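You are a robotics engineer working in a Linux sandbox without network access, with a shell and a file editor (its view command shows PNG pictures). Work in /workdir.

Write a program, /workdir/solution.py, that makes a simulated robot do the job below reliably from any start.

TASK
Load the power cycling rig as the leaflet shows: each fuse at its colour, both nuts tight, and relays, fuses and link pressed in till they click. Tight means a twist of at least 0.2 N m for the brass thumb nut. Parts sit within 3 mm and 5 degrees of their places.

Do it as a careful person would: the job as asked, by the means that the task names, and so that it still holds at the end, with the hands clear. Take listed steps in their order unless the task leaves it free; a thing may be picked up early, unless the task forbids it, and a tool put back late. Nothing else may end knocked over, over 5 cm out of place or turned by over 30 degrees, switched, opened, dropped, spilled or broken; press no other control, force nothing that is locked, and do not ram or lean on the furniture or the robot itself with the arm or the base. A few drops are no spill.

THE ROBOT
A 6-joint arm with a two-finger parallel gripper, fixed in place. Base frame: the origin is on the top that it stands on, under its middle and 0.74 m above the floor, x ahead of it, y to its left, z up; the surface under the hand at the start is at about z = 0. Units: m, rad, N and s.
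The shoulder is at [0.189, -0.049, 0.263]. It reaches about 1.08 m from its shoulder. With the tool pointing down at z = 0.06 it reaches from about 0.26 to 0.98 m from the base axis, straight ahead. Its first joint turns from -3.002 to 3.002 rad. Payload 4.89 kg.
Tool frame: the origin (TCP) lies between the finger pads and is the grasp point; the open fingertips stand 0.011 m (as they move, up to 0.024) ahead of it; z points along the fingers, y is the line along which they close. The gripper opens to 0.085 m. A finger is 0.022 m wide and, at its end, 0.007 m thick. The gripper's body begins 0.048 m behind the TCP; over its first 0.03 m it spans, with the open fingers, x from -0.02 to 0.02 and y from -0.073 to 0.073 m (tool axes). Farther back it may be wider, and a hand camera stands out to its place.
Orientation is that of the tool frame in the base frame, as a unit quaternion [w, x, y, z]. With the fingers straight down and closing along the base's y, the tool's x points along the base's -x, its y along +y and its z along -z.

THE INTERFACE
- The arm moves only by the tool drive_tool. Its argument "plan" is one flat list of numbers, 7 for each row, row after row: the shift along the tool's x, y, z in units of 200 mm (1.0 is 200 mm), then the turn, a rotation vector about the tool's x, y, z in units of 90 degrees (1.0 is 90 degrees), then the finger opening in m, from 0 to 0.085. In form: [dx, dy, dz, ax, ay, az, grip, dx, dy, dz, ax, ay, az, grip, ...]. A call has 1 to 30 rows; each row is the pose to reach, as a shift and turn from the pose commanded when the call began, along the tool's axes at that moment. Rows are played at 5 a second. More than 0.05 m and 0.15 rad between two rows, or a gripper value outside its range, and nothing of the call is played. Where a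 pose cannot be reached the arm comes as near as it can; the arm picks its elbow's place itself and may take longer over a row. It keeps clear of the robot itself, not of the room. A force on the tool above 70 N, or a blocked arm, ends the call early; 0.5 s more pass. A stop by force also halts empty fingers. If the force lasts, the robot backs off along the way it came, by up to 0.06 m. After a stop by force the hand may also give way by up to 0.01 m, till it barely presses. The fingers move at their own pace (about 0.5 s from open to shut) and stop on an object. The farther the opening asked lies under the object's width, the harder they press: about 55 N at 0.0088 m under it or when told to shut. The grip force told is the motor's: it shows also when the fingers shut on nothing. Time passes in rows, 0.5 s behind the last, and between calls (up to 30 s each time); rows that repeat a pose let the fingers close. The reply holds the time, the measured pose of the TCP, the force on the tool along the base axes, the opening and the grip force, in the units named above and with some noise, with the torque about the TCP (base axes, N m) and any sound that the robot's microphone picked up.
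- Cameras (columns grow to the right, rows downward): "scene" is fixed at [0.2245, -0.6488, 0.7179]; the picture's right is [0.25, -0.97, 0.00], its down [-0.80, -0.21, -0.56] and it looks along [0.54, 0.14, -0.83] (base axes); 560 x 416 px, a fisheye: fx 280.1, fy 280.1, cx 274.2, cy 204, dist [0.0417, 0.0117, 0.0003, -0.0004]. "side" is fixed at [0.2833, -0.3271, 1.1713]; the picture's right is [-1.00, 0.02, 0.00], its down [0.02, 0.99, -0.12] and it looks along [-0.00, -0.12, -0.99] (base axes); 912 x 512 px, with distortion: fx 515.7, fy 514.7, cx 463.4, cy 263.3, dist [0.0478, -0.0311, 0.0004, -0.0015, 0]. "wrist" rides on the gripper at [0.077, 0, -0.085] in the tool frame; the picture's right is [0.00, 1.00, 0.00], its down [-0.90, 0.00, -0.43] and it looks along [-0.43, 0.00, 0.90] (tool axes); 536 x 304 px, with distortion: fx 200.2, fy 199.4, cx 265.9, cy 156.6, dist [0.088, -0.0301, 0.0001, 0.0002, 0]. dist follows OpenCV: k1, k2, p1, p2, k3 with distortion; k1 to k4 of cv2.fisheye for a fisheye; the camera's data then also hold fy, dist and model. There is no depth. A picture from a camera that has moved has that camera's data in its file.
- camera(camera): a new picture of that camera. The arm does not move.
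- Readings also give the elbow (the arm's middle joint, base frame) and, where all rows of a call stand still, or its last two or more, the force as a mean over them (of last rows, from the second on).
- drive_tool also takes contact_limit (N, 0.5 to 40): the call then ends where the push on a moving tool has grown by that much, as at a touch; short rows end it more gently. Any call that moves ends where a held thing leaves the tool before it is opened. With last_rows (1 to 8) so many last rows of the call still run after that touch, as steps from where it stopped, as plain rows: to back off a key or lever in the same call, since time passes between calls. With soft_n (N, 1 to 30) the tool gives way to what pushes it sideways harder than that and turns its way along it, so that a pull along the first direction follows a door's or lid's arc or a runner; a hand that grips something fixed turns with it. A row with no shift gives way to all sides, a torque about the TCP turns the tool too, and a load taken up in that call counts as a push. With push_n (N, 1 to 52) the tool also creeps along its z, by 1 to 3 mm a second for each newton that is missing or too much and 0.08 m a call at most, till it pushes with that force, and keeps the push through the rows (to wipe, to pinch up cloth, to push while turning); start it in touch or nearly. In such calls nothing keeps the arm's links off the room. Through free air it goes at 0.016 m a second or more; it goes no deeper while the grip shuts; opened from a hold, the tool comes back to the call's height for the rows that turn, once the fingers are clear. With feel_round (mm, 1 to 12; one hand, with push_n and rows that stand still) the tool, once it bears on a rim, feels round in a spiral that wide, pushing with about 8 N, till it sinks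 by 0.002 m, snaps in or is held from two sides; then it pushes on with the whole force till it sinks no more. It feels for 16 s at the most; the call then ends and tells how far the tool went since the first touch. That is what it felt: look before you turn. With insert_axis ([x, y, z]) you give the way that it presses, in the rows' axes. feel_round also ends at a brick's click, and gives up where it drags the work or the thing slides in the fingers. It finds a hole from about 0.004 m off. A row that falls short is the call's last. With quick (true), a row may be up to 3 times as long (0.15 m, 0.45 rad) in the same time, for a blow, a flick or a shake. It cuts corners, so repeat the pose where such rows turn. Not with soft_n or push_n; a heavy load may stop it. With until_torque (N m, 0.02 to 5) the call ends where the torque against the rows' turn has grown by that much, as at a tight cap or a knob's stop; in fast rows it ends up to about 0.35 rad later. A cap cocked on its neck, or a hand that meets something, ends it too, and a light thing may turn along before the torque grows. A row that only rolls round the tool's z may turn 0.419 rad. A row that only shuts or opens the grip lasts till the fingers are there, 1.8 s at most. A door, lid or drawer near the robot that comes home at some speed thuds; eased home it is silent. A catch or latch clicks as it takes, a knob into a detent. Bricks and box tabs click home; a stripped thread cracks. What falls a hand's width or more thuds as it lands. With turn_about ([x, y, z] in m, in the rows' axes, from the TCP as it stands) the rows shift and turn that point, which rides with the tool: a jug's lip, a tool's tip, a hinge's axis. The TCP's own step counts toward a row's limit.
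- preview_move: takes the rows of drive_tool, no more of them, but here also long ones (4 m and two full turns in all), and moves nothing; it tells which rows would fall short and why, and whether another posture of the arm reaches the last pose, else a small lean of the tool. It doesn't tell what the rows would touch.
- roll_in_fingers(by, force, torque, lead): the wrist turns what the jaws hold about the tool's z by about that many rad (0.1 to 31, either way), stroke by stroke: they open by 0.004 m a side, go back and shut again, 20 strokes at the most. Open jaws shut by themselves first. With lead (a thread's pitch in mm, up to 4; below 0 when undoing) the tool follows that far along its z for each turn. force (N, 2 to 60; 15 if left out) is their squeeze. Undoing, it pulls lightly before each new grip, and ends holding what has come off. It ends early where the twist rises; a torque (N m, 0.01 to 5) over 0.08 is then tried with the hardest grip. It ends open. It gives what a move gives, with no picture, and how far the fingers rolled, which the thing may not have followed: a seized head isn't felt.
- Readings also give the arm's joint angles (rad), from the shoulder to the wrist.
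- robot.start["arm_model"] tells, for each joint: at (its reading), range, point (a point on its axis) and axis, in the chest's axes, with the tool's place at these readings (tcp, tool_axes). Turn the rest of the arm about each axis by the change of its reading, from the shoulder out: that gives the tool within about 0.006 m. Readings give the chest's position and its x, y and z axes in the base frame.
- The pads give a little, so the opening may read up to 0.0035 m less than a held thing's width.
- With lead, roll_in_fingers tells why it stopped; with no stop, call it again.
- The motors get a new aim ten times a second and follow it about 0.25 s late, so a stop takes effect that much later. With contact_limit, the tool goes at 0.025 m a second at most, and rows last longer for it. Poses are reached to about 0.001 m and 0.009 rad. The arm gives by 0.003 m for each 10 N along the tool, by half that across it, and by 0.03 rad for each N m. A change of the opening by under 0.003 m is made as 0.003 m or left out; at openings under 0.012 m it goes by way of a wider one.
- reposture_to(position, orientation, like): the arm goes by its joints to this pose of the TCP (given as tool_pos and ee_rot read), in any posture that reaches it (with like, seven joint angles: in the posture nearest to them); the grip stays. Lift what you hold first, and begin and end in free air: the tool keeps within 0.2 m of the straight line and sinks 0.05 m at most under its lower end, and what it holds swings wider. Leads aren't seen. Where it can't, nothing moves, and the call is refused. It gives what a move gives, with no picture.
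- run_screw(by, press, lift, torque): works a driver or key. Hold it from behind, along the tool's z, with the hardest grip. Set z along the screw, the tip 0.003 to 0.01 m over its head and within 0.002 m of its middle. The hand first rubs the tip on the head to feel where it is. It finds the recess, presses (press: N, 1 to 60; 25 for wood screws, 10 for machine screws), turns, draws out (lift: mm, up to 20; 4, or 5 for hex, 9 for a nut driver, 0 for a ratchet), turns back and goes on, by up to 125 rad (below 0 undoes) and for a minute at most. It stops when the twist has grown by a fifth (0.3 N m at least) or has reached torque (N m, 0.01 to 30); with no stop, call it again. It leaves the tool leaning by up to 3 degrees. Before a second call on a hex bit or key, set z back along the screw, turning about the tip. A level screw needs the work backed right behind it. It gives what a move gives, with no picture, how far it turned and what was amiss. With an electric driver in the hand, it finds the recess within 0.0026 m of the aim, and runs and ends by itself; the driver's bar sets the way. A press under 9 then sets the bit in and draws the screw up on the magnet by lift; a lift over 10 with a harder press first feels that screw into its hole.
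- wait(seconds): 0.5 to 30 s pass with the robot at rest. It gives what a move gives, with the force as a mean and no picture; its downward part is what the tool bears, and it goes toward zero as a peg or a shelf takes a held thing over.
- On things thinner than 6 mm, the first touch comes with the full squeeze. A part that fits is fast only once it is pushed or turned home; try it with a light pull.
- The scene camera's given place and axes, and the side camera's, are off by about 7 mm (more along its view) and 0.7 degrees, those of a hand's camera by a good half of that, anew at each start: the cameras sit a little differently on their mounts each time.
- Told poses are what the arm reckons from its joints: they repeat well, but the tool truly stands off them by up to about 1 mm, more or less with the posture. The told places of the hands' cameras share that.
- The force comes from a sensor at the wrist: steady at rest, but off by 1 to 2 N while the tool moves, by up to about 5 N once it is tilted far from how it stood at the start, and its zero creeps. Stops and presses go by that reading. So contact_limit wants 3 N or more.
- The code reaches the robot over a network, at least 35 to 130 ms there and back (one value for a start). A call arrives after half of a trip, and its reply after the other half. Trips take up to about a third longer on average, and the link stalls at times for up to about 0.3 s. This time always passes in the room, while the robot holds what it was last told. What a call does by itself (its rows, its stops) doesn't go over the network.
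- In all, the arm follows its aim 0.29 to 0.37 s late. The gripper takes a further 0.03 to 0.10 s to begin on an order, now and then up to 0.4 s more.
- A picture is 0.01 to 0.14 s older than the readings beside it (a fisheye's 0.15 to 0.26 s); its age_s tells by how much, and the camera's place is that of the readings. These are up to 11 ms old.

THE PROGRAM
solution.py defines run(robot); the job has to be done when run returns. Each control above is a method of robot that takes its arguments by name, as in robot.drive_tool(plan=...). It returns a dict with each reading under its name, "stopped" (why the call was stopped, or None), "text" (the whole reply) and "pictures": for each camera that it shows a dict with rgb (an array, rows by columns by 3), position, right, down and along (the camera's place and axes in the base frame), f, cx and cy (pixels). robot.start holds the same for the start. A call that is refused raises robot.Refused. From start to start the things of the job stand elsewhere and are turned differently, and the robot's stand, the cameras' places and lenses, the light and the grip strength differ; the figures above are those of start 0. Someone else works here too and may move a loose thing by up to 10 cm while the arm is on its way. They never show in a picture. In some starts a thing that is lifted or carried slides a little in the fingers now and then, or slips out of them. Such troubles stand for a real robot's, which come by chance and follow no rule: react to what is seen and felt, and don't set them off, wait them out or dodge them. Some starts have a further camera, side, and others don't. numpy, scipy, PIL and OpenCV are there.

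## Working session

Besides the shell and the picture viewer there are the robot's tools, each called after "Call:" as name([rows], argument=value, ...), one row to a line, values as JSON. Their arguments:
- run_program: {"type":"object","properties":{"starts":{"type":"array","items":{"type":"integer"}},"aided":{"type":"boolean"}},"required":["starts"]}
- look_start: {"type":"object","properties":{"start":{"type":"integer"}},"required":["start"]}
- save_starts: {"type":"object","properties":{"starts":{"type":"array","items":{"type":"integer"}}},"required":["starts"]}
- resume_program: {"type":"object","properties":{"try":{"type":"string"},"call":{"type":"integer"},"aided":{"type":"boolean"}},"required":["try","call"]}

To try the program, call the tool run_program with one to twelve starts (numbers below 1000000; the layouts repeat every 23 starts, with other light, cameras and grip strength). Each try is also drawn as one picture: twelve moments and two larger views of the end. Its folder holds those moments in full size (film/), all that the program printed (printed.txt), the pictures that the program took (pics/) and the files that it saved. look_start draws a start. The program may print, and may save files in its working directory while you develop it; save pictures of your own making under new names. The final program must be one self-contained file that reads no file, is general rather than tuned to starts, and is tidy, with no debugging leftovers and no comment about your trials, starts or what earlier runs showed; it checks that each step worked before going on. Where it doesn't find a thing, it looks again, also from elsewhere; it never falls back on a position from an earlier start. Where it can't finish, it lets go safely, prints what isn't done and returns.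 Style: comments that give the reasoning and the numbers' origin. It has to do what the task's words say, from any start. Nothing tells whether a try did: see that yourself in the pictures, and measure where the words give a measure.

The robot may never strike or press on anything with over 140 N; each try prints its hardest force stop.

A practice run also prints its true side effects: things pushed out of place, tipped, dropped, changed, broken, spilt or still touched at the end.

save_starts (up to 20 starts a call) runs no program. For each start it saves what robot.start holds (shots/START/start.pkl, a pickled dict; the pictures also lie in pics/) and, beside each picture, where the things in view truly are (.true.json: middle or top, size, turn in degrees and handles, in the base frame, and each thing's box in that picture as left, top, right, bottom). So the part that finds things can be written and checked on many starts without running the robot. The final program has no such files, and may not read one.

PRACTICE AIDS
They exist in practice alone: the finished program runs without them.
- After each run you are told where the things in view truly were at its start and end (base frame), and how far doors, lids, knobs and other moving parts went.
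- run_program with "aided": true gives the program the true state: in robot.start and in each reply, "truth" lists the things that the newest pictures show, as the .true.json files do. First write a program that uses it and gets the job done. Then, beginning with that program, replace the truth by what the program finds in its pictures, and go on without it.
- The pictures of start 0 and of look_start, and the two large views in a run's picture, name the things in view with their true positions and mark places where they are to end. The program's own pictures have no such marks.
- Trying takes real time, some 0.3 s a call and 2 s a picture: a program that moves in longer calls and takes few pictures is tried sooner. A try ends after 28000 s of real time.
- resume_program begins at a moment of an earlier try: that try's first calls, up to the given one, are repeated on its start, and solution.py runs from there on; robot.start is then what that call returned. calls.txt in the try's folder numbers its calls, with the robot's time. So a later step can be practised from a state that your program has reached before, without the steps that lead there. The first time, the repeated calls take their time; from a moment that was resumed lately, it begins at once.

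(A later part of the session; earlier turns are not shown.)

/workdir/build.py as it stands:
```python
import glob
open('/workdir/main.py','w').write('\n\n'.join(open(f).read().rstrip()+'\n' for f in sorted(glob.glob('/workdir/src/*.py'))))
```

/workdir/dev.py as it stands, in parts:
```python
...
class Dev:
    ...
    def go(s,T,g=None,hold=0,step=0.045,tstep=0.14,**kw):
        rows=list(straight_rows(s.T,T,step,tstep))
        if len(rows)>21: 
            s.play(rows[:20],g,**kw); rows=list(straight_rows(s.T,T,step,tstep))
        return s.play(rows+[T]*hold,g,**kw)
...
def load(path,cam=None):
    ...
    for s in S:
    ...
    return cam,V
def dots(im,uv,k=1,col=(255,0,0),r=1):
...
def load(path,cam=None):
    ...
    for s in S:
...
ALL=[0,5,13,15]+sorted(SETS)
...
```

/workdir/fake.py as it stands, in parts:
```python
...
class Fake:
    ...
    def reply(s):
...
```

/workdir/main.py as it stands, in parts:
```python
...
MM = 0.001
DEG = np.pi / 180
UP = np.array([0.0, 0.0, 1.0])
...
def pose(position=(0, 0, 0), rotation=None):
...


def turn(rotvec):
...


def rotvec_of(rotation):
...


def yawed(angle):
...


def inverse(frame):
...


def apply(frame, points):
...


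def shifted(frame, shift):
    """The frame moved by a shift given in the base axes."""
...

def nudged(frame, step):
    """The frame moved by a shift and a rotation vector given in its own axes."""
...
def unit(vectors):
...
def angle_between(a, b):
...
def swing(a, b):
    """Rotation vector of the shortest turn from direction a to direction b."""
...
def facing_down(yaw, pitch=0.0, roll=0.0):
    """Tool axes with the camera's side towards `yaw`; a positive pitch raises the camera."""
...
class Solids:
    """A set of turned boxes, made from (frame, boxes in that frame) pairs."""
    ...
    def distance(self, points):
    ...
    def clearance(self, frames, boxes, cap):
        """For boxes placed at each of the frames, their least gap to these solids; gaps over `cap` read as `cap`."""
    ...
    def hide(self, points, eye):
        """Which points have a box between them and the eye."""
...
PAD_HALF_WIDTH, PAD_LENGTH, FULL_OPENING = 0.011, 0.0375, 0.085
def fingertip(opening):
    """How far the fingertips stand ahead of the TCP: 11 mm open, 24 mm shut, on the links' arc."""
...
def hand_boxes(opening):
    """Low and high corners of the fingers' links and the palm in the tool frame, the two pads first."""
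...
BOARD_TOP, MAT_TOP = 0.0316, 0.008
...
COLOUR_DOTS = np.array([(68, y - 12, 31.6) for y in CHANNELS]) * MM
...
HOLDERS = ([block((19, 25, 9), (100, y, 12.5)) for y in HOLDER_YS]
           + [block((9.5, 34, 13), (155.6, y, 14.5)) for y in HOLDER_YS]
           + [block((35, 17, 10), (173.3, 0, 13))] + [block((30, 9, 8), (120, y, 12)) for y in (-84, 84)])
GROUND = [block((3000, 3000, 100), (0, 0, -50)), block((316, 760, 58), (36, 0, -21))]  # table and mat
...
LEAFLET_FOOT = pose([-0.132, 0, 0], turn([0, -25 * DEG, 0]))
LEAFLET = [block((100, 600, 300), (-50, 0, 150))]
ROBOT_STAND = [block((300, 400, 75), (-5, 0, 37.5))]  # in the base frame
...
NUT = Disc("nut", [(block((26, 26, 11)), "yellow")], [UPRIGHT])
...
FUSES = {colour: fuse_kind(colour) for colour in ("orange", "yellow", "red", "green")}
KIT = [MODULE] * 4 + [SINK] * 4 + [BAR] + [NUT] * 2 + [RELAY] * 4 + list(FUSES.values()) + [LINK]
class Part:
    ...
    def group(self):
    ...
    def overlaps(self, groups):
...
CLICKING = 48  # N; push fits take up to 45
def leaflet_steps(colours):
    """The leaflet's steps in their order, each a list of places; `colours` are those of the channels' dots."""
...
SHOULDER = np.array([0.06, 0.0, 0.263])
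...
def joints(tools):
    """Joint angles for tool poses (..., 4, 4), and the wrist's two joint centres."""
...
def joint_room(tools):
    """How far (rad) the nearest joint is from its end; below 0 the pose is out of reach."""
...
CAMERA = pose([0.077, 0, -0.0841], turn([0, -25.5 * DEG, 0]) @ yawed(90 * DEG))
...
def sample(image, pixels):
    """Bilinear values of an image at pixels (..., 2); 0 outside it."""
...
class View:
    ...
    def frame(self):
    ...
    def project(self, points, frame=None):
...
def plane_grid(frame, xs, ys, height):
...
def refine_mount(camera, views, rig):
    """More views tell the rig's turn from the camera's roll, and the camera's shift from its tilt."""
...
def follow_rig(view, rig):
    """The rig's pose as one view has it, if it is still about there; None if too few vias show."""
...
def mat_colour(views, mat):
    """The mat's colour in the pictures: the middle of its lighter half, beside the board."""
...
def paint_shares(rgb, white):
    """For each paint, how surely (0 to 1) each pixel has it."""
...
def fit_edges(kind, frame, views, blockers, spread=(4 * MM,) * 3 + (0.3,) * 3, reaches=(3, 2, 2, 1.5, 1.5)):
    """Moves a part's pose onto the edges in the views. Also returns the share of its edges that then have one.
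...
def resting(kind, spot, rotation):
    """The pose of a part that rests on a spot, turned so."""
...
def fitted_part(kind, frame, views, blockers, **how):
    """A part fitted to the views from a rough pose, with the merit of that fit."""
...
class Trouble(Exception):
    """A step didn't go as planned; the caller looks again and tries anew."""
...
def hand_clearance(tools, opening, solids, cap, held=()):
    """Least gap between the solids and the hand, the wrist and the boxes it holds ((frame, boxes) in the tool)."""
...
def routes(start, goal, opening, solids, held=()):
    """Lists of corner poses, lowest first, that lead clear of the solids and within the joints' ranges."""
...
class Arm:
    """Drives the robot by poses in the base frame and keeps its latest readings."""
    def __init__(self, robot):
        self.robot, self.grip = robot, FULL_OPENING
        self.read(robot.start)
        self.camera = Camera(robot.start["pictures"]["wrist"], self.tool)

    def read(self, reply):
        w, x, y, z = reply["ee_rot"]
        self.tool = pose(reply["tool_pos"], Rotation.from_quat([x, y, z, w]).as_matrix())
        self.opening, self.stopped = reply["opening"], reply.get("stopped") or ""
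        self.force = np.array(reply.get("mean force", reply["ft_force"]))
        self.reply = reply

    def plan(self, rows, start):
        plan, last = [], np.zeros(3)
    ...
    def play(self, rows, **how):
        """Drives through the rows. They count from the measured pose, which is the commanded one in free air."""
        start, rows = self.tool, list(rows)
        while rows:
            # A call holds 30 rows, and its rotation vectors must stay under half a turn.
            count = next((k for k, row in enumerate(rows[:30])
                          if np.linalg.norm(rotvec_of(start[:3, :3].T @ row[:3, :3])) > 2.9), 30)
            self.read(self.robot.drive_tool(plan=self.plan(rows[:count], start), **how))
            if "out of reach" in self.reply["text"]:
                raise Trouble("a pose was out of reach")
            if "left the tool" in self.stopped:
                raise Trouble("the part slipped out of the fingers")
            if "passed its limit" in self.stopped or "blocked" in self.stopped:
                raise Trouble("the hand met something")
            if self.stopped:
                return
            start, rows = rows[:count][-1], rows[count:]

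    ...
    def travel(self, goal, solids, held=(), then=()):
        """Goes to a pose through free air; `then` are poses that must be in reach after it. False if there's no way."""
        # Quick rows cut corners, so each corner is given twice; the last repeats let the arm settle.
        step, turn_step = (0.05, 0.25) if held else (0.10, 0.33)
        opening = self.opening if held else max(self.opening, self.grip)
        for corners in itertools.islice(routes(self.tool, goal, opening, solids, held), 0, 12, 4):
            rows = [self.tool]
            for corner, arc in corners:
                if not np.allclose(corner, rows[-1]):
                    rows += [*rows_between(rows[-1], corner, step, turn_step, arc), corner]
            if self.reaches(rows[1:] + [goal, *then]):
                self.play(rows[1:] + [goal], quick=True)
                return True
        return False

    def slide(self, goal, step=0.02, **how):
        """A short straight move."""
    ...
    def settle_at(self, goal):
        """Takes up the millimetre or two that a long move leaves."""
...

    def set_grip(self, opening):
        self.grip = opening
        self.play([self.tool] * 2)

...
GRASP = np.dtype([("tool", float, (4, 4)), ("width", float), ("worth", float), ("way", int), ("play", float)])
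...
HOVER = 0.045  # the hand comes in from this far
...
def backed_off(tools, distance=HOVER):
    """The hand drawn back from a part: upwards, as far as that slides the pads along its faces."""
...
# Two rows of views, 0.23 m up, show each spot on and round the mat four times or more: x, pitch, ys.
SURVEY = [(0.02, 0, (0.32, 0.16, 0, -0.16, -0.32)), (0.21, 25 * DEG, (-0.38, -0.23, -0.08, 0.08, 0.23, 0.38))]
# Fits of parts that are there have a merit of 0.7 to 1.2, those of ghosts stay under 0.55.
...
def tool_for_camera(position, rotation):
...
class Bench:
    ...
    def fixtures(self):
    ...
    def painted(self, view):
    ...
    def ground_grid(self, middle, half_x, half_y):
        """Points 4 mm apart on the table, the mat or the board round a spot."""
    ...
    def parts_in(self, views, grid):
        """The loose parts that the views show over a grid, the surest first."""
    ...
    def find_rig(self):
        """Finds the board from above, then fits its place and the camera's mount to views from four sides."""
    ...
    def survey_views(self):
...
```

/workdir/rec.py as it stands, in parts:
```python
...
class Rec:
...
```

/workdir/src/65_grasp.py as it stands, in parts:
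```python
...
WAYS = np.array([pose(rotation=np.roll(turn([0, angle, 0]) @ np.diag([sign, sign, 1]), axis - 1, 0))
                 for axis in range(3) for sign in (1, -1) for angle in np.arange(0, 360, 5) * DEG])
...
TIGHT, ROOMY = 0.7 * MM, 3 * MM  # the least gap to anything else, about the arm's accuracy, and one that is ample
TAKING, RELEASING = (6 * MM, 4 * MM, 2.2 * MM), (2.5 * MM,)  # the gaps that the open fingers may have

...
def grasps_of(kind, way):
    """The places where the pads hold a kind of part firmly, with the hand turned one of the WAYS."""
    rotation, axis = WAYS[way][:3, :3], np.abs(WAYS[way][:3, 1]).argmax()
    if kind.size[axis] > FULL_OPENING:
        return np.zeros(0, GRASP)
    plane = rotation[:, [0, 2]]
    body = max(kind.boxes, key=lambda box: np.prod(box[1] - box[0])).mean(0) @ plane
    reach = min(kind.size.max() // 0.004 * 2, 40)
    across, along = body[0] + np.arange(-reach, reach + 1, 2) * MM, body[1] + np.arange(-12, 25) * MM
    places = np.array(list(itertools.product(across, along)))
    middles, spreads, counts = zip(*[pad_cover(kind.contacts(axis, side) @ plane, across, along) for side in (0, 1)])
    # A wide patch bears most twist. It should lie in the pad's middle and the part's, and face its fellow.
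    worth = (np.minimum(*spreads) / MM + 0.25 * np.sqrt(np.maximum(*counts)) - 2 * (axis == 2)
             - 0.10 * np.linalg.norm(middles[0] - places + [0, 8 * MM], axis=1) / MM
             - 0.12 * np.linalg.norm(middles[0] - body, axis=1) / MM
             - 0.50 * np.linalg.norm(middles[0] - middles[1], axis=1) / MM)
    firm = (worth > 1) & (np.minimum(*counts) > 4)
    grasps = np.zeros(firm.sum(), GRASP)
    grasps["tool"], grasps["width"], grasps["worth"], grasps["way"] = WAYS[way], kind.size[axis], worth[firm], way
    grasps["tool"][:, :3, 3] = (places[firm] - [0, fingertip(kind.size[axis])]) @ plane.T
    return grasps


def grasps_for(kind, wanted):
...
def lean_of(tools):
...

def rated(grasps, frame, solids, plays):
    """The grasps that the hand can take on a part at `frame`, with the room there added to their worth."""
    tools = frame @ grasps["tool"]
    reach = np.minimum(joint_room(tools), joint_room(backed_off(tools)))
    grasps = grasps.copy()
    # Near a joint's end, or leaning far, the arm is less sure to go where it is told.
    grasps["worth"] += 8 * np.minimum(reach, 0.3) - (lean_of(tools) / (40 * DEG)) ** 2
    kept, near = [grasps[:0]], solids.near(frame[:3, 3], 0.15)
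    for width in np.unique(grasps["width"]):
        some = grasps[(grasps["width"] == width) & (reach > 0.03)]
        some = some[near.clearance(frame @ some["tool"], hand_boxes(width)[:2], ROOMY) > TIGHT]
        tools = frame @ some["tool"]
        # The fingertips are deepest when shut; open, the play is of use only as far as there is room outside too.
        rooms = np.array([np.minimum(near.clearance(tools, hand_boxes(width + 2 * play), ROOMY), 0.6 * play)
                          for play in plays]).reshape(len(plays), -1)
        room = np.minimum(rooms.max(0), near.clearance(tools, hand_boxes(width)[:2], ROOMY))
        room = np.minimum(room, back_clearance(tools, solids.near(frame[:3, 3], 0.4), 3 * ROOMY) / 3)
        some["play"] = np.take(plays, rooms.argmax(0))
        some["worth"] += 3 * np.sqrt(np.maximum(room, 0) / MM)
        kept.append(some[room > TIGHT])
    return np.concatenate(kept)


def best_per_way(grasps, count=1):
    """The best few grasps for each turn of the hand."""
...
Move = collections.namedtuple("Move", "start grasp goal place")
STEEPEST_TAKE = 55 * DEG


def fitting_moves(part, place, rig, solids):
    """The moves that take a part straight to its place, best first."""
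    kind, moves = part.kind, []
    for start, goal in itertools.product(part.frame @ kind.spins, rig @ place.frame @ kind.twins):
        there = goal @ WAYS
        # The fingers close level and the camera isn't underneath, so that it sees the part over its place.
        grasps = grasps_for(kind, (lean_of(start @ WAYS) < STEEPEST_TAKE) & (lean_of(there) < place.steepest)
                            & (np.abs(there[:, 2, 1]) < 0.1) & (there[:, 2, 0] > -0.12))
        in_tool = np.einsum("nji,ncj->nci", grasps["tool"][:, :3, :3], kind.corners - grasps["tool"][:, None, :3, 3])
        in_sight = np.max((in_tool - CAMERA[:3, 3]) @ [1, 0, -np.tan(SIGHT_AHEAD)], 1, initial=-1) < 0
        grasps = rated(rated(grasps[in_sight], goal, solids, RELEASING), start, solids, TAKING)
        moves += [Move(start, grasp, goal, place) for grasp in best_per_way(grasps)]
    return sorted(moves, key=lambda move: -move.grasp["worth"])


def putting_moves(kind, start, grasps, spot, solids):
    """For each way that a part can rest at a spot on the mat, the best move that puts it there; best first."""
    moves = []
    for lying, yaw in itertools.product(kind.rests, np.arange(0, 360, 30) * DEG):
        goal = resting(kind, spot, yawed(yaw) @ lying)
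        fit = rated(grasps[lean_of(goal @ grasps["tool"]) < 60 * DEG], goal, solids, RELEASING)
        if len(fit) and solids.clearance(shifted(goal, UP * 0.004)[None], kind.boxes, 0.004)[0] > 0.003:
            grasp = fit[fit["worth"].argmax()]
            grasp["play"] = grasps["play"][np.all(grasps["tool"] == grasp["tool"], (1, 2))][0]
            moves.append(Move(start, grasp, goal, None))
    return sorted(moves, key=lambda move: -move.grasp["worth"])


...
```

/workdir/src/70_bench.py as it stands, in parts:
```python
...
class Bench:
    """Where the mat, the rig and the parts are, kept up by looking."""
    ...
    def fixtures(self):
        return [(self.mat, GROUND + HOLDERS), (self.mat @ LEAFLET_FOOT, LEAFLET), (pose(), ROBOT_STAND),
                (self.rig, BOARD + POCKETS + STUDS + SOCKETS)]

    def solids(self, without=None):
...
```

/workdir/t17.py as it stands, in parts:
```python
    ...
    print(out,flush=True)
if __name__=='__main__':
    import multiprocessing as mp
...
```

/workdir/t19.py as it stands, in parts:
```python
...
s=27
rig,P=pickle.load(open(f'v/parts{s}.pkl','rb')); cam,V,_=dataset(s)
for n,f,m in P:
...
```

View /workdir/v/a.png

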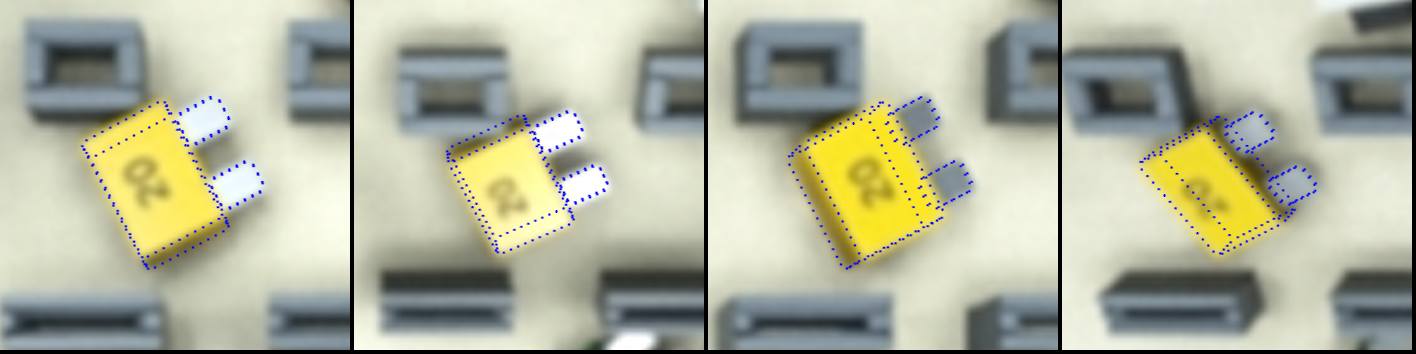

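```bash
cd /workdir; python3 - <<'E'
p='/workdir/src/65_grasp.py'; s=open(p).read()
s=s.replace("firm = (worth > 1) & (np.minimum(*counts) > 4)","firm = (worth > -1) & (np.minimum(*counts) > 3)")
s=s.replace("grasps = rated(rated(grasps[in_sight], goal","grasps = rated(rated(grasps[in_sight & (grasps[\"worth\"] > FIRM)], goal")
s=s.replace("STEEPEST_TAKE = 55 * DEG","STEEPEST_TAKE = 55 * DEG\nFIRM = 2  # a grasp worth less than this carries a part, but wouldn't bear the push that fits it")
a=s.index('def putting_moves')
s=s[:a]+'''def taking_ways(part, solids, random):
    """Start poses with the better grasps there: square to the part's faces first, then ever more askew.

    A hand that comes askew opens wider and takes the part by its corners; that does for moving it aside."""
    for skew in np.linspace(0, 30, 16) * DEG:
        start = nudged(part.frame, np.r_[0, 0, 0, skew * unit(random.normal(size=3))])
        plays = np.add(TAKING, 0.45 * np.sin(skew) * np.median(part.kind.size))
        grasps = rated(grasps_for(part.kind, lean_of(start @ WAYS) < STEEPEST_TAKE), start, solids, plays)
        if len(grasps):
            yield start, best_per_way(grasps, 8)


def putting_moves(kind, start, grasps, spot, solids):
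    """For each way that a part can rest at a spot on the mat, the best move that puts it there; best first."""
    moves = []
    for lying, yaw in itertools.product(kind.rests, np.arange(0, 360, 30) * DEG):
        goal = resting(kind, spot, yawed(yaw) @ lying)
        fit = rated(grasps[lean_of(goal @ grasps["tool"]) < 60 * DEG], goal, solids)
        if len(fit) and solids.clearance(shifted(goal, UP * 0.006)[None], kind.boxes, 0.006)[0] > 0.005:
            # What stands tall may topple as the fingers open.
            fit["worth"] -= (goal[2, 3] - spot[2]) / (4 * MM)
            moves.append(Move(start, fit[fit["worth"].argmax()], goal, None))
    return sorted(moves, key=lambda move: -move.grasp["worth"])
'''
s=s.replace('''def rated(grasps, frame, solids, plays):
    """The grasps that the hand can take on a part at `frame`, with the room there added to their worth."""''','''def rated(grasps, frame, solids, plays=()):
    """The grasps that the hand can take on a part at `frame`, with the room there added to their worth.

    With `plays` the best of those is chosen for each; without, the fingers are only to let go."""''')
s=s.replace('''                          for play in plays]).reshape(len(plays), -1)''','''                          for play in plays or [LETTING_GO]])''')
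s=s.replace('''        some["play"] = np.take(plays, rooms.argmax(0))
''','''        if plays:
            some["play"] = np.take(plays, rooms.argmax(0))
''')
s=s.replace("plays = np.add(TAKING, 0.45 * np.sin(skew) * np.median(part.kind.size))","plays = [play + 0.45 * np.sin(skew) * np.median(part.kind.size) for play in TAKING]")
s=s.replace("TAKING, RELEASING = (6 * MM, 4 * MM, 2.2 * MM), (2.5 * MM,)","TAKING, LETTING_GO = (6 * MM, 4 * MM, 2.2 * MM), 2.5 * MM")
s=s.replace("goal, solids, RELEASING)","goal, solids)")
open(p,'w').write(s)
p='/workdir/src/70_bench.py'; s=open(p).read()
s+='''
    def free_spots(self, near, solids):
        """Spots on the mat with room round them and in easy reach, apart from each other, the nearer ones first."""
        spots = plane_grid(self.mat, np.arange(-80, 165, 15) * MM, np.arange(-345, 346, 15) * MM, MAT_TOP).reshape(-1, 3)
        others = Solids([group for group in solids.groups if group[1] is not GROUND])
        worth = (np.minimum(others.distance(spots + 0.01 * UP), 0.07) - 0.05 * np.linalg.norm(spots - near, axis=1)
                 - 0.5 * np.maximum(np.abs(np.linalg.norm((spots - SHOULDER)[:, :2], axis=1) - 0.6) - 0.17, 0))
        for _ in range(4):
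            spot = spots[worth.argmax()]
            yield spot
            worth[np.linalg.norm(spots - spot, axis=1) < 0.08] = -1
'''
s=s.replace("return [(self.mat, GROUND + HOLDERS), (self.mat @ LEAFLET_FOOT, LEAFLET), (pose(), ROBOT_STAND),","return [(self.mat, GROUND), (self.mat, HOLDERS), (self.mat @ LEAFLET_FOOT, LEAFLET), (pose(), ROBOT_STAND),")
open(p,'w').write(s)
E
python3 build.py
cat > t18.py <<'E'
from dev import *
K={k.name:k for k in KIT}
class A: pass
def reloc(b,p,pl):
    S=b.solids(p); n=0
    for k,(start,G) in enumerate(taking_ways(p,S,b.random)):
        for spot in b.free_spots(p.frame[:3,3],S):
            for m in putting_moves(p.kind,start,G,spot,S):
                n+=1; f=fitting_moves(Part(p.kind,m.goal),pl,b.rig,S)
                if f and f[0].grasp['worth']>9: return 'k%d n%d w%.0f l%.0f/%.0f up%.1f d%.2f>%.0f'%(k,n,m.grasp['worth'],lean_of(start@m.grasp['tool'])/DEG,lean_of(m.goal@m.grasp['tool'])/DEG,m.goal[2,2],np.linalg.norm(spot-p.frame[:3,3]),f[0].grasp['worth'])
        if k>=1: return 'NO n%d'%n
    return 'NONE'
def job(s):
    rig,P=pickle.load(open(f'v/parts{s}.pkl','rb')); b=Bench(A()); b.mat=b.rig=rig; b.loose=[Part(K[n],f,m) for n,f,m in P]
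    out='%d:'%s; t0=time.time()
    for step in leaflet_steps(['orange','yellow','red','green']):
        todo=list(step); out+=' |'
        while todo:
            opts=[]
            for p in b.loose:
                pl=next((x for x in todo if x.kind is p.kind),None)
                if pl: 
                    m=fitting_moves(p,pl,rig,b.solids(p)); opts.append((m[0].grasp['worth'] if m else -9,p,pl,m))
                    if m and m[0].grasp['worth']>15: break
            w,p,pl,m=max(opts,key=lambda o:o[0])
            if not m:
                t1=time.time(); out+=' R%s[%s %.0fs]'%(p.kind.name[:3],reloc(b,p,pl),time.time()-t1)
            todo=[x for x in todo if x is not pl]; b.loose.remove(p); b.fitted.append(Part(p.kind,pl.frame))
    print(out,'%.0fs'%(time.time()-t0),flush=True)
if __name__=='__main__':
    import multiprocessing as mp
    cv2.setNumThreads(1)
    with mp.Pool(2) as p: p.map(job,[int(a) for a in sys.argv[1:]] or ALL,1)
E
export OMP_NUM_THREADS=1 OPENBLAS_NUM_THREADS=1; time python3 t18.py 0 5 15 27 29 30 33 37
```

```text
0: | | | | | Rrel[k0 n1 w19 l9/10 up0.0 d0.47>18 1s] Rrel[k0 n1 w20 l10/10 up0.0 d0.53>19 1s] | Rora[k0 n1 w16 l5/5 up0.0 d0.50>12 1s] | 18s
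5: | Rmod[k0 n1 w7 l49/55 up1.0 d0.32>22 1s] | Rhea[k0 n1 w21 l42/60 up1.0 d0.23>26 1s] | | | | Ryel[k0 n1 w15 l1/0 up0.0 d0.17>10 1s] | 22s
15: | | | | | Rrel[k0 n1 w21 l5/5 up0.0 d0.36>17 1s] Rrel[k0 n1 w21 l11/10 up0.0 d0.40>17 1s] Rrel[k0 n1 w19 l15/15 up0.0 d0.45>19 1s] Rrel[k0 n1 w14 l21/20 up0.0 d0.57>17 1s] | Rgre[k0 n1 w17 l0/0 up0.0 d0.38>12 1s] | 19s
27: | | | | | Rrel[k0 n1 w21 l6/5 up0.0 d0.38>18 1s] Rrel[k0 n1 w21 l5/5 up0.0 d0.41>18 1s] | Ryel[k0 n1 w10 l6/5 up0.0 d0.36>13 1s] Rgre[k0 n1 w20 l0/0 up0.0 d0.39>13 1s] Rora[k0 n1 w18 l19/5 up0.0 d0.48>13 1s] | 19s
29: | Rmod[k0 n2 w15 l33/45 up1.0 d0.29>22 1s] | Rhea[NO n0 1s] | | | Rrel[k0 n1 w17 l1/0 up0.0 d0.14>18 1s] | Ryel[k0 n1 w15 l1/0 up0.0 d0.11>10 1s] | Rlin[k0 n2 w21 l2/5 up0.0 d0.29>16 1s] 16s
30: | | | Rcla[NO n0 1s] | | Rrel[k0 n1 w21 l4/5 up0.0 d0.45>18 1s] | Ryel[k0 n1 w16 l1/0 up0.0 d0.35>12 1s] | Rlin[k0 n1 w20 l2/0 up0.0 d0.19>10 1s] 16s
33: | Rmod[k0 n9 w10 l14/30 up1.0 d0.29>22 1s] | | | | Rrel[k0 n1 w19 l15/15 up0.0 d0.53>19 1s] | Rora[k0 n1 w13 l5/5 up0.0 d0.49>11 1s] Rred[k0 n1 w18 l15/10 up0.0 d0.55>13 1s] | Rlin[k0 n4 w18 l4/0 up0.0 d0.20>13 1s] 17s
37: | | Rhea[k0 n1 w20 l40/40 up1.0 d0.25>26 2s] Rhea[k0 n1 w19 l14/15 up1.0 d0.18>26 1s] | | | | Rora[k0 n3 w16 l1/0 up0.0 d0.14>13 1s] | 23s
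real	1m21.446s
user	2m21.890s
sys	0m8.027s
```

```bash
cd /workdir; python3 - <<'E'
p='/workdir/src/70_bench.py'; s=open(p).read()
s=s.replace("SURVEY = [(0.02, 0, (","SURVEY = [(0.0, 12 * DEG, (")
s=s.replace('''np.minimum(others.distance(spots + 0.01 * UP), 0.07) - 0.05 * np.linalg.norm(spots - near, axis=1)''','''np.minimum(others.distance(spots + 0.01 * UP), 0.055) - 0.08 * np.linalg.norm(spots - near, axis=1)''')
s=s.replace("axis=1) - 0.6) - 0.17, 0))","axis=1) - 0.6) - 0.22, 0))")
a=s.index('    def free_spots')
s=s[:a]+'''    def get_to_know(self):
        """The first look round. Returns the colours of the channels' dots."""
        close, wide = self.find_rig(), self.survey_views()
        self.rig = self.mat = refine_mount(self.arm.camera, close + wide, self.rig)
        self.arm.camera.white = mat_colour(wide, self.mat)
        self.survey(wide)
        return dot_colours(close, self.rig)

    def survey(self, views):
        """Finds the loose parts on the mat and on the table round it."""
        grid = self.ground_grid(apply(self.mat, [0.07, 0, 0]), 0.2, 0.52)
        self.loose = self.parts_in([self.painted(view) for view in views], grid)

    def views_round(self, points, count=3):
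        """Close views of some points, from directions well apart. The poses are the best of many drawn by chance."""
        solids, middle, drawn = self.solids(), points.mean(0), 800
        rotations = np.array([facing_down(*angles) for angles in
                              self.random.uniform([0, -30, -25], [360, 40, 25], (drawn, 3)) * DEG])
        # The points' middle is to show in the picture's upper half, clear of the fingers.
        in_camera = self.random.uniform([-0.4, -0.5, 1], [0.4, 0, 1], (drawn, 3))
        sights = np.einsum("nij,nj->ni", rotations @ CAMERA[:3, :3], unit(in_camera))
        distances = self.random.uniform(0.14, 0.32, drawn)
        eyes = middle - sights * distances[:, None]
        tools = np.array([tool_for_camera(*placed) for placed in zip(eyes, rotations)])
        right, down, along = np.einsum("nji,npj->inp", rotations @ CAMERA[:3, :3], points - eyes[:, None])
        zenith = angle_between(sights, -UP)
        good = ((np.abs(right) < 1.1 * along) & (down > -0.65 * along) & (down < 0.15 * along)).all(1)
        good &= (joint_room(tools) > 0.12) & (zenith < 55 * DEG)
        good[good] = hand_clearance(tools[good], FULL_OPENING, solids, 0.05) > 0.045
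        fixed = Solids(self.fixtures()).near(middle, 0.2)
        good[good] = [not fixed.hide(middle[None], eye)[0] for eye in eyes[good]]
        views, spread = [], np.full(drawn, 50 * DEG)
        for _ in range(3 * count):
            way = np.abs(joints(tools)[0] - joints(self.arm.tool)[0]).max(1)
            worth = spread - np.abs(zenith - 32 * DEG) / 2 - 3 * distances - 0.05 * way
            best = np.where(good, worth, -np.inf).argmax()
            if len(views) == count or not good[best]:
                break
            if self.arm.travel(tools[best], solids):
                views.append(self.painted(self.arm.look()))
                spread = np.minimum(spread, angle_between(sights, sights[best]))
            good &= np.linalg.norm(tools - tools[best], axis=(1, 2)) > 0.5
        if len(views) < 2:
            raise Trouble("the hand can't get a close view")
        return views

    def look_closely(self, part):
        """A part as it lies now, and the views that show it. It is None if it isn't there."""
        spot = part.frame[:3, 3]
        self.arm.grip = FULL_OPENING
        views = self.views_round(apply(part.frame, part.kind.corners))
        self.loose = [other for other in self.loose if other is not part]
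        for half in (0.05, 0.14):  # someone may have moved it by 0.1 m
            found = self.parts_in(views, self.ground_grid(spot, half, half))
            self.loose = found + [old for old in self.loose if not old.overlaps([new.group for new in found])]
            same = [new for new in found if new.kind is part.kind]
            if same:
                return min(same, key=lambda new: np.linalg.norm(new.frame[:3, 3] - spot)), views
        return None, views

'''+s[a:]
open(p,'w').write(s)

p='/workdir/src/45_paint.py'; s=open(p).read()
s+='''

def dot_colours(views, rig):
    """The colour of each channel's dot: the order of the fuses' colours that suits the views best."""
    colours = np.array([sample(view.rgb, view.project(apply(rig, COLOUR_DOTS))) for view in views])
    shares = paint_shares(colours + 1, views[0].camera.white)
    return max(itertools.permutations(FUSES),
               key=lambda order: sum(shares[colour][:, k].sum() for k, colour in enumerate(order)))
'''
open(p,'w').write(s)

p='/workdir/src/60_arm.py'; s=open(p).read()
s=s.replace("opening = self.opening if held else max(self.opening, self.grip)","opening = self.opening if held else self.grip")
s=s.replace('''        self.reply = reply
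''','''        self.reply = reply
        self.heard += str(reply.get("heard", ""))
''')
s=s.replace("self.robot, self.grip = robot, FULL_OPENING","self.robot, self.grip, self.heard = robot, FULL_OPENING, \"\"")
s=s.replace('''    def set_grip(self''','''    def press_down(self, force, **how):
        """Pushes straight down from a touch, whichever way the hand leans."""
        self.play([self.tool] * 3, push_n=force, insert_axis=(-self.tool[2, :3]).tolist(), **how)

    def set_grip(self''')
open(p,'w').write(s)

p='/workdir/src/50_fit.py'; s=open(p).read()
s+='''

def held_part(part, view):
    """Where a part is in the fingers now (frames in the tool's). The pads leave it free to slide and turn between them."""
    hand = Solids([(view.tool, hand_boxes(part.kind.size @ np.abs(part.frame[1, :3])))])
    closing = np.abs(part.frame[1, :3])
    spread = np.r_[np.where(closing > 0.9, 0.4 * MM, 1.0 * MM), np.where(closing > 0.9, 2 * DEG, 0.5 * DEG)]
    fits = []
    for x, z, angle in itertools.product((0, -3, 3, -6, 6), (0, -3, 3, 6), (0, -8, 8)):
        slid = pose(part.frame[:3, 3] + [x * MM, 0, z * MM], turn([0, angle * DEG, 0]) @ part.frame[:3, :3])
        frame, share = fit_edges(part.kind, view.tool @ slid, [view], hand, spread)
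        fits.append((share - 0.015 * np.linalg.norm([x, z, angle / 2]), share, inverse(view.tool) @ frame))
    _, share, frame = max(fits, key=lambda fit: fit[0])
    return Part(part.kind, frame, share)
'''
open(p,'w').write(s)
E
cat > src/80_job.py <<'E'
# ---------------------------------------------------------------- the job

SPARE_MOVES = 12  # per step, for moving parts aside and for second tries
NUT_PITCH, NUT_TRAVEL = 1.0 * MM, 5.9 * MM  # from where the thread begins down to the bar
NUT_TWIST = 0.3  # N m; half as much again as "tight" asks for


class Job:
    def __init__(self, robot):
        self.arm = Arm(robot)
        self.bench = Bench(self.arm)
        self.held = None  # the part in the fingers, in the tool's frame
        self.filled = {}  # the part in each place, by the place's name
        self.setbacks = 0

    # ---- choosing

    def shaken(self, worth):
        """After setbacks the choice is partly left to chance, so that the same mistake isn't made again."""
        return worth + self.bench.random.normal(0, min(self.setbacks, 4))

    def moves_for(self, part, place):
        """The moves that bring a part nearer to its place, best first: straight there, or by way of the mat."""
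        bench, solids = self.bench, self.bench.solids(without=part)
        direct = fitting_moves(part, place, bench.rig, solids)
        yield from sorted(direct, key=lambda move: -self.shaken(move.grasp["worth"]))[:6]
        for start, grasps in itertools.islice(taking_ways(part, solids, bench.random), 3):
            for spot in itertools.islice(bench.free_spots(part.frame[:3, 3], solids), 3):
                moves = putting_moves(part.kind, start, grasps, spot, solids)
                helpful = (move for move in moves if any(
                    then.grasp["worth"] > 9 for then in fitting_moves(Part(part.kind, move.goal), place, bench.rig, solids)))
                yield from itertools.islice(helpful, 2)
                # What lies upside down needs two quarter turns.
                yield from [move for move in moves if move.goal[2, 2] > part.frame[2, 2] + 0.7][:1]

    def easiest(self, places):
        """The loose part that is best to take for one of the places; None if none is known."""
        def ease(part):
            place = next(place for place in places if place.kind is part.kind)
            moves = fitting_moves(part, place, self.bench.rig, self.bench.solids(without=part))
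            return self.shaken(moves[0].grasp["worth"] if moves else 0)
        return max((part for part in self.bench.loose if any(place.kind is part.kind for place in places)),
                   key=ease, default=None)

    # ---- handling

    def take(self, part, move, views):
        """Takes a part up. False if the arm has no way there or on to where the move ends."""
        arm, bench, grasp = self.arm, self.bench, move.grasp
        tool, others = move.start @ grasp["tool"], bench.solids(without=part)
        held = Part(part.kind, inverse(grasp["tool"]))
        onward = routes(shifted(tool, UP * HOVER), shifted(move.goal @ grasp["tool"], UP * HOVER), grasp["width"],
                        others, held.group)
        arm.grip = grasp["width"] + 2 * grasp["play"]
        if not (next(onward, None) and arm.travel(backed_off(tool), bench.solids(), then=[tool])):
            return False
        # A last picture tells whether it has been moved meanwhile, and sharpens its place.
        view, near = bench.painted(arm.look()), others.near(part.frame[:3, 3], 0.2)
        still = fitted_part(part.kind, part.frame, [view], near, spread=(0.3 * MM,) * 3 + (DEG,) * 3, reaches=(1.5, 1.5))
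        note("pregrasp", part.merit, still.merit)
        if still.merit < 0.5:
            raise Trouble(f"the {part.kind.name} isn't where it was")
        frame = fit_edges(part.kind, part.frame, views + [view] * 2, near, reaches=(2, 1.5, 1.5))[0]
        tool = frame @ inverse(part.frame) @ tool
        arm.slide(backed_off(tool, 0.025))
        arm.settle_at(backed_off(tool, 0.025))
        arm.slide(tool, contact_limit=6)
        if arm.stopped and arm.tool[2, 3] > tool[2, 3] + 1.5 * MM:
            raise Trouble(f"the fingers met something beside the {part.kind.name}")
        arm.settle_at(tool)
        held.frame = inverse(arm.tool) @ tool @ held.frame
        held.frame[1, 3] = inverse(grasp["tool"])[1, 3]  # the closing pads bring it to the middle
        arm.set_grip(0)
        note("grip", grasp["width"], arm.opening, arm.force)
        # The pads give by up to 3.5 mm; a part taken askew is wider than it is square.
        if not -4 * MM < arm.opening - grasp["width"] < max(1.5 * MM, 2 * grasp["play"] - 10 * MM):
            raise Trouble(f"the fingers didn't close on the {part.kind.name}")
        self.held = held
        bench.loose.remove(part)
        arm.slide(shifted(arm.tool, UP * HOVER))
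        return True

    def carry_over(self, goal, height):
        """Brings the held part to a height above a goal."""
        seat = goal @ inverse(self.held.frame)
        if not self.arm.travel(shifted(seat, UP * height), self.bench.solids(), self.held.group, then=[seat]):
            raise Trouble(f"the arm has no way to carry the {self.held.kind.name}")

    def let_go(self, play):
        """Opens the fingers and draws back. Returns the part, in the base frame."""
        arm = self.arm
        part, self.held = Part(self.held.kind, arm.tool @ self.held.frame), None
        arm.set_grip(min(arm.opening + 2 * play + 1.5 * MM, FULL_OPENING))
        arm.slide(backed_off(arm.tool))
        return part

    def put_down(self, goal):
        """Sets the held part on the mat, by touch, since it may have slid in the fingers."""
        arm = self.arm
        self.carry_over(goal, 0.03)
        arm.slide(shifted(arm.tool, -UP * 0.036), contact_limit=4)
        self.bench.loose.append(self.let_go(5 * MM))

    def insert(self, place, goal):
        """Lowers the held part into its place and pushes it home. Returns whether it clicked."""
        arm, bench, in_rig = self.arm, self.bench, inverse(self.bench.rig) @ goal
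        self.carry_over(goal, place.depth + 0.025)
        for _ in range(3):
            # One picture shows both the part in the fingers and the board, so the camera's errors cancel.
            view = arm.look()
            rig, held = follow_rig(view, bench.rig), held_part(self.held, view)
            note("hover", None if rig is None else (inverse(bench.rig) @ rig)[:3, 3] / MM, held.merit,
                 (held.frame - self.held.frame)[:3, 3] / MM, rotvec_of(held.frame[:3, :3] @ self.held.frame[:3, :3].T) / DEG,
                 keep=(self.held, held, in_rig))
            if rig is None:
                raise Trouble("the rig isn't where it was")
            bench.rig, self.held = rig, held
            seat = rig @ in_rig @ inverse(held.frame)
            if hand_clearance(seat[None], arm.opening, bench.solids(), MM)[0] < -1.5 * MM:
                raise Trouble(f"the {held.kind.name} has slid too far in the fingers")
            above = shifted(seat, UP * (place.depth + 0.008))
            arm.slide(above)
            arm.settle_at(above)
            arm.heard = ""
            arm.slide(shifted(seat, -UP * 0.005), contact_limit=5)
            note("touch", (arm.tool - seat)[:3, 3] / MM, arm.force, arm.stopped[:20])
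            if arm.stopped and (place.push == CLICKING or arm.tool[2, 3] > seat[2, 3] + 1.5 * MM):
                arm.press_down(place.push, feel_round=3)
                note("pressed", (arm.tool - seat)[:3, 3] / MM, arm.force, arm.stopped, arm.heard)
            if "snap" in arm.heard or arm.tool[2, 3] - seat[2, 3] < min(0.6 * place.depth, 0.005):
                return "snap" in arm.heard
            arm.slide(shifted(arm.tool, UP * 0.025))
        raise Trouble(f"{place.name} doesn't go in")

    def over_rig(self, point, opening):
        """Brings the fingertips, pointing down, over a point of the rig. Returns the pose that puts them on it."""
        arm, bench = self.arm, self.bench
        arm.grip = opening
        middle = np.add(point, UP * fingertip(opening))
        tools = [pose(middle, facing_down(yaw)) for yaw in np.arange(4) * 90 * DEG]
        for tool in sorted(tools, key=lambda tool: abs(joints(bench.rig @ tool)[0][5])):
            if arm.travel(shifted(bench.rig @ tool, UP * 0.03), bench.solids(), then=[bench.rig @ tool]):
                rig = follow_rig(arm.look(), bench.rig)
                if rig is None:
                    raise Trouble("the rig isn't where it was")
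                bench.rig = rig
                return rig @ tool
        raise Trouble("the arm has no way over the rig")

    def press_home(self, place):
        """Presses a plug that stands in its socket with the shut fingers."""
        arm = self.arm
        top = self.over_rig(place.frame[:3, 3] + UP * place.kind.size[2] / 2, 0)
        arm.slide(shifted(top, -UP * 0.003), contact_limit=5)
        if arm.stopped and arm.tool[2, 3] < top[2, 3] + 0.005:
            arm.press_down(CLICKING)
        note("press_home", (arm.tool - top)[:3, 3] / MM, arm.force, arm.stopped, arm.heard)
        arm.slide(shifted(arm.tool, UP * HOVER))

    def run_nut(self, place, height):
        """Turns a nut down until it is tight or has sunk to a height. Returns whether it is tight."""
        arm, nut = self.arm, self.filled[place.name]
        # The fingertips stay 3 mm above the nut's underside, clear of the bar.
        tool = self.over_rig(nut.frame[:3, 3] - UP * (NUT.size[2] / 2 - 3 * MM), NUT.size[0] + 0.010)
        seated, tight = place.frame[2, 3] - NUT_TRAVEL, False
        arm.slide(tool, contact_limit=6)
        while not tight and nut.frame[2, 3] > height + 0.05 * MM:
            rolled, tight = arm.roll(min(12, 2 * np.pi * (nut.frame[2, 3] - height) / NUT_PITCH))
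            sunk = UP * NUT_PITCH * rolled / (2 * np.pi)
            tool = shifted(tool, -sunk * (nut.frame[2, 3] > seated))
            nut.frame = shifted(nut.frame, -sunk)
            note("rolled", rolled, tight, nut.frame[2, 3] / MM, (arm.tool - tool)[:3, 3] / MM, arm.stopped, arm.heard)
            arm.settle_at(pose(tool[:3, 3], turn(swing(arm.tool[:3, 2], -UP)) @ arm.tool[:3, :3]))
        arm.slide(shifted(arm.tool, UP * HOVER))
        return tight

    def tighten(self, first, second):
        """One nut alone would lever the bar's other end up, so the first waits just above the bar for the second."""
        seated = first.frame[2, 3] - NUT_TRAVEL
        self.run_nut(first, seated + 0.8 * MM)
        for place in (second, first, second):
            if not self.run_nut(place, seated - 4 * MM):
                raise Trouble(f"{place.name} turns without getting tight")

    # ---- the steps

    def advance(self, places):
        """One move towards filling one of the places."""
        bench = self.bench
        part = self.easiest(places)
        if part is None:
            bench.survey(bench.survey_views())
            return
        before = part.frame
        part, views = bench.look_closely(part)
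        if part is None:
            raise Trouble("a part isn't where it was")
        note("close", part.kind.name, part.merit, apply(inverse(bench.mat), part.frame[:3, 3]) / MM,
             (part.frame - before)[:3, 3] / MM, angle_between(part.frame[:3, 2], UP) / DEG, keep=(part, views))
        place = next(place for place in places if place.kind is part.kind)
        move = next((move for move in self.moves_for(part, place) if self.take(part, move, views)), None)
        if move is None:
            raise Trouble(f"the hand can't take the {part.kind.name}")
        note("move", move.place and move.place.name, move.grasp["worth"], lean_of(move.start @ move.grasp["tool"]) / DEG,
             lean_of(move.goal @ move.grasp["tool"]) / DEG)
        if move.place is None:
            self.put_down(move.goal)
            return
        clicked = self.insert(place, move.goal)
        self.let_go(LETTING_GO)
        self.filled[place.name] = Part(place.kind, place.frame)
        bench.fitted.append(self.filled[place.name])
        if place.push == CLICKING and not clicked:
            self.press_home(place)

    def recover(self):
        """Gets the hand empty and clear after a setback."""
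        arm, bench = self.arm, self.bench
        if self.held and ("left the tool" in arm.stopped or arm.opening < 0.004):
            below = arm.tool[:3, 3] * [1, 1, 0] + UP * MAT_TOP
            bench.loose.append(Part(self.held.kind, resting(self.held.kind, below, np.eye(3))))
            self.held = None
        if not self.held and arm.grip == 0:
            arm.set_grip(min(arm.opening + 0.008, FULL_OPENING))
        arm.slide(shifted(arm.tool, UP * np.clip(0.13 - arm.tool[2, 3], 0.005, 0.07)))
        if self.held:
            solids, grasp = bench.solids(), np.array([(inverse(self.held.frame), arm.opening, 0, 0, 0)], GRASP)
            for spot in bench.free_spots(arm.tool[:3, 3], solids):
                for move in putting_moves(self.held.kind, None, grasp, spot, solids):
                    self.put_down(move.goal)
                    return

    def inspect(self, places):
        """Looks at the parts of a step from three sides."""
        bench = self.bench
        self.arm.grip = FULL_OPENING
        parts = [self.filled[place.name] for place in places]
        views = bench.views_round(np.concatenate([apply(bench.rig @ part.frame, part.kind.corners) for part in parts]))
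        for place, part in zip(places, parts):
            frame, share = fit_edges(part.kind, bench.rig @ part.frame, views, bench.solids(without=part))
            off = inverse(bench.rig @ part.frame) @ frame
            note("inspect", place.name, share, off[:3, 3] / MM, rotvec_of(off[:3, :3]) / DEG, keep=(part, views))

    def do_step(self, places):
        """Fills the places of one step. Returns whether that was done."""
        self.setbacks = 0
        for _ in range(len(places) + SPARE_MOVES):
            empty = [place for place in places if place.name not in self.filled]
            try:
                if self.held:
                    self.recover()
                if empty:
                    self.advance(empty)
                    continue
                if places[0].kind is NUT:
                    self.tighten(*places)
                self.inspect(places)
                return True
            except Trouble as trouble:
                print(f"Setback: {trouble}.")
                note("TROUBLE", str(trouble), self.arm.stopped)
                self.setbacks += 1
                self.recover()
        return False


def run(robot):
    job = Job(robot)
    steps = leaflet_steps(job.bench.get_to_know())
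    for places in steps:
        if not job.do_step(places):
            break
    job.arm.slide(shifted(job.arm.tool, UP * 0.05))
    print("Not done:", [place.name for places in steps for place in places if place.name not in job.filled])
E
python3 - <<'E'
p='/workdir/src/60_arm.py'; s=open(p).read()
s=s.replace('''    def set_grip(self''','''    def roll(self, angle):
        """Turns a nut in the fingers, following its thread. Returns how far, and whether it ended tight."""
        self.read(self.robot.roll_in_fingers(by=max(angle, 0.5), force=15, torque=NUT_TWIST, lead=NUT_PITCH / MM))
        self.grip = self.opening
        return self.reply["fingers rolled"], "rose to the torque" in self.stopped

    def set_grip(self''')
open(p,'w').write(s)
E
cat > build.py <<'E'
"""main.py: all sources with the note() calls; final.py: without them"""
import glob,ast
src='\n\n'.join(open(f).read().rstrip()+'\n' for f in sorted(glob.glob('/workdir/src/*.py')))
open('/workdir/main.py','w').write(src+'\n\ndef note(*a,**k): pass\n')
lines=src.split('\n'); drop=set()
for n in ast.walk(ast.parse(src)):
    if isinstance(n,ast.Expr) and isinstance(n.value,ast.Call) and getattr(n.value.func,'id','')=='note': drop|=set(range(n.lineno-1,n.end_lineno))
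open('/workdir/final.py','w').write('\n'.join(l for i,l in enumerate(lines) if i not in drop))
E
cat > devrun.py <<'E'
"""dev: runs main with logging: notes.txt, notes.pkl, log.pkl"""
import sys,pickle,time,traceback,os
os.environ['OMP_NUM_THREADS']=os.environ['OPENBLAS_NUM_THREADS']='1'
sys.path.insert(0,'/workdir')
import numpy as np, main, cv2
from rec import Rec
cv2.setNumThreads(1)
def fmt(a):
    if isinstance(a,np.ndarray): return '['+' '.join('%.1f'%x for x in a.ravel())+']'
    if isinstance(a,(float,np.floating)): return '%.3g'%a if abs(a)<100 else '%.1f'%a
    return str(a)
def plain(x):
    if isinstance(x,main.Part): return (x.kind.name,x.frame.copy(),x.merit)
    if isinstance(x,main.View): return ('view',x.call)
    if isinstance(x,(list,tuple)): return [plain(y) for y in x]
    return x
def start(robot):
    r=Rec(robot); job=[]; f=open('notes.txt','w'); g=open('notes.pkl','wb'); t0=time.time()
    J=main.Job.__init__
    def init(s,robot): J(s,robot); job.append(s)
    main.Job.__init__=init
    L=main.Arm.look
    def look(s): v=L(s); v.call=r.n; return v
    main.Arm.look=look
    def note(tag,*a,keep=None):
        j=job[-1]; b=j.bench
        f.write('%d t%.0f r%.0f %s %s\n'%(r.n,j.arm.reply['time'],time.time()-t0,tag,' '.join(map(fmt,a)))); f.flush()
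        pickle.dump(dict(call=r.n,tag=tag,args=a,keep=plain(keep),rig=b.rig,mat=b.mat,loose=plain(b.loose),fitted=plain(b.fitted),filled=list(j.filled),held=plain(j.held),mount=j.arm.camera.mount_error,white=j.arm.camera.white,told=j.arm.camera.told,grip=j.arm.grip),g); g.flush()
    main.note=note
    return r
def run(robot):
    try: main.run(start(robot))
    except Exception: print(traceback.format_exc()[-1500:])
E
cat > solution.py <<'E'
import sys
sys.path.insert(0,'/workdir')
from devrun import run
E
python3 build.py; python3 -c "import main"
```

```text
(no output)
```

Call:
run_program(starts=[0])

```text
start 0: the program ran to its end; ended at 715 s after 469 calls; force stops 0; side effects: none; picture: runs/016_start0/film.png
truly, at the start (base frame, m): test module middle [0.255, -0.777, 0.015], turned -100.0 degrees; heat sink middle [0.269, -0.682, 0.019], turned 45.0 degrees; test module middle [0.317, -0.624, 0.015], turned 83.0 degrees; heat sink middle [0.308, -0.762, 0.019], turned 80.0 degrees; test module middle [0.451, -0.59, 0.013], turned 46.0 degrees; heat sink middle [0.45, -0.727, 0.017], turned 171.0 degrees; test module middle [0.365, -0.757, 0.015], turned 109.0 degrees; heat sink middle [0.444, -0.642, 0.018], turned -174.0 degrees; clamp bar middle [0.364, -0.44, 0.021], turned 90.0 degrees; plug-in relay middle [0.295, -0.276, 0.016], turned -165.0 degrees; orange fuse middle [0.38, -0.107, 0.013], turned 176.0 degrees; plug-in relay middle [0.267, -0.187, 0.016], turned -45.0 degrees; yellow fuse middle [0.429, -0.245, 0.013], turned -54.0 degrees; plug-in relay middle [0.278, -0.147, 0.016], turned -82.0 degrees; red fuse middle [0.367, -0.05, 0.01], turned -161.0 degrees; plug-in relay middle [0.316, -0.08, 0.016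], turned -141.0 degrees
truly, at the end (base frame, m): test module middle [0.198, -0.413, 0.043], turned -90.0 degrees; heat sink middle [0.27, -0.68, 0.028], turned 175.0 degrees; test module middle [0.199, -0.524, 0.043], turned 90.0 degrees; heat sink middle [0.199, -0.524, 0.061], turned 90.0 degrees; test module middle [0.199, -0.356, 0.043], turned 90.0 degrees; heat sink middle [0.198, -0.468, 0.061], turned -90.0 degrees; test module middle [0.199, -0.468, 0.043], turned 90.0 degrees; heat sink middle [0.199, -0.412, 0.061], turned -90.0 degrees; clamp bar middle [0.364, -0.44, 0.021], turned 90.0 degrees; plug-in relay middle [0.295, -0.276, 0.016], turned -165.0 degrees; orange fuse middle [0.38, -0.107, 0.013], turned 176.0 degrees; plug-in relay middle [0.267, -0.187, 0.016], turned -45.0 degrees; yellow fuse middle [0.429, -0.245, 0.013], turned -54.0 degrees; plug-in relay middle [0.278, -0.147, 0.016], turned -82.0 degrees; red fuse middle [0.367, -0.049, 0.008], turned -161.0 degrees; plug-in relay middle [0.316, -0.08, 0.016], turned -141.0 degrees
Setback: the part slipped out of the fingers.
Setback: the hand can't take the heat sink.
Setback: the hand can't take the heat sink.
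Setback: the hand can't take the heat sink.
Setback: the hand can't take the heat sink.
Setback: the hand can't take the heat sink.
Setback: the hand can't take the heat sink.
Setback: the hand can't take the heat sink.
Setback: the hand can't take the heat sink.
Setback: the hand can't take the heat sink.
Setback: the hand can't take the heat sink.
Not done: ["channel 4's heat sink", 'the clamp bar', 'nut 1', 'nut 2', "channel 1's relay", "channel 2's relay", "channel 3's relay", "channel 4's relay", "channel 1's orange fuse", "channel 2's yellow fuse", "channel 3's red fuse", "channel 4's green fuse", 'the link']
```

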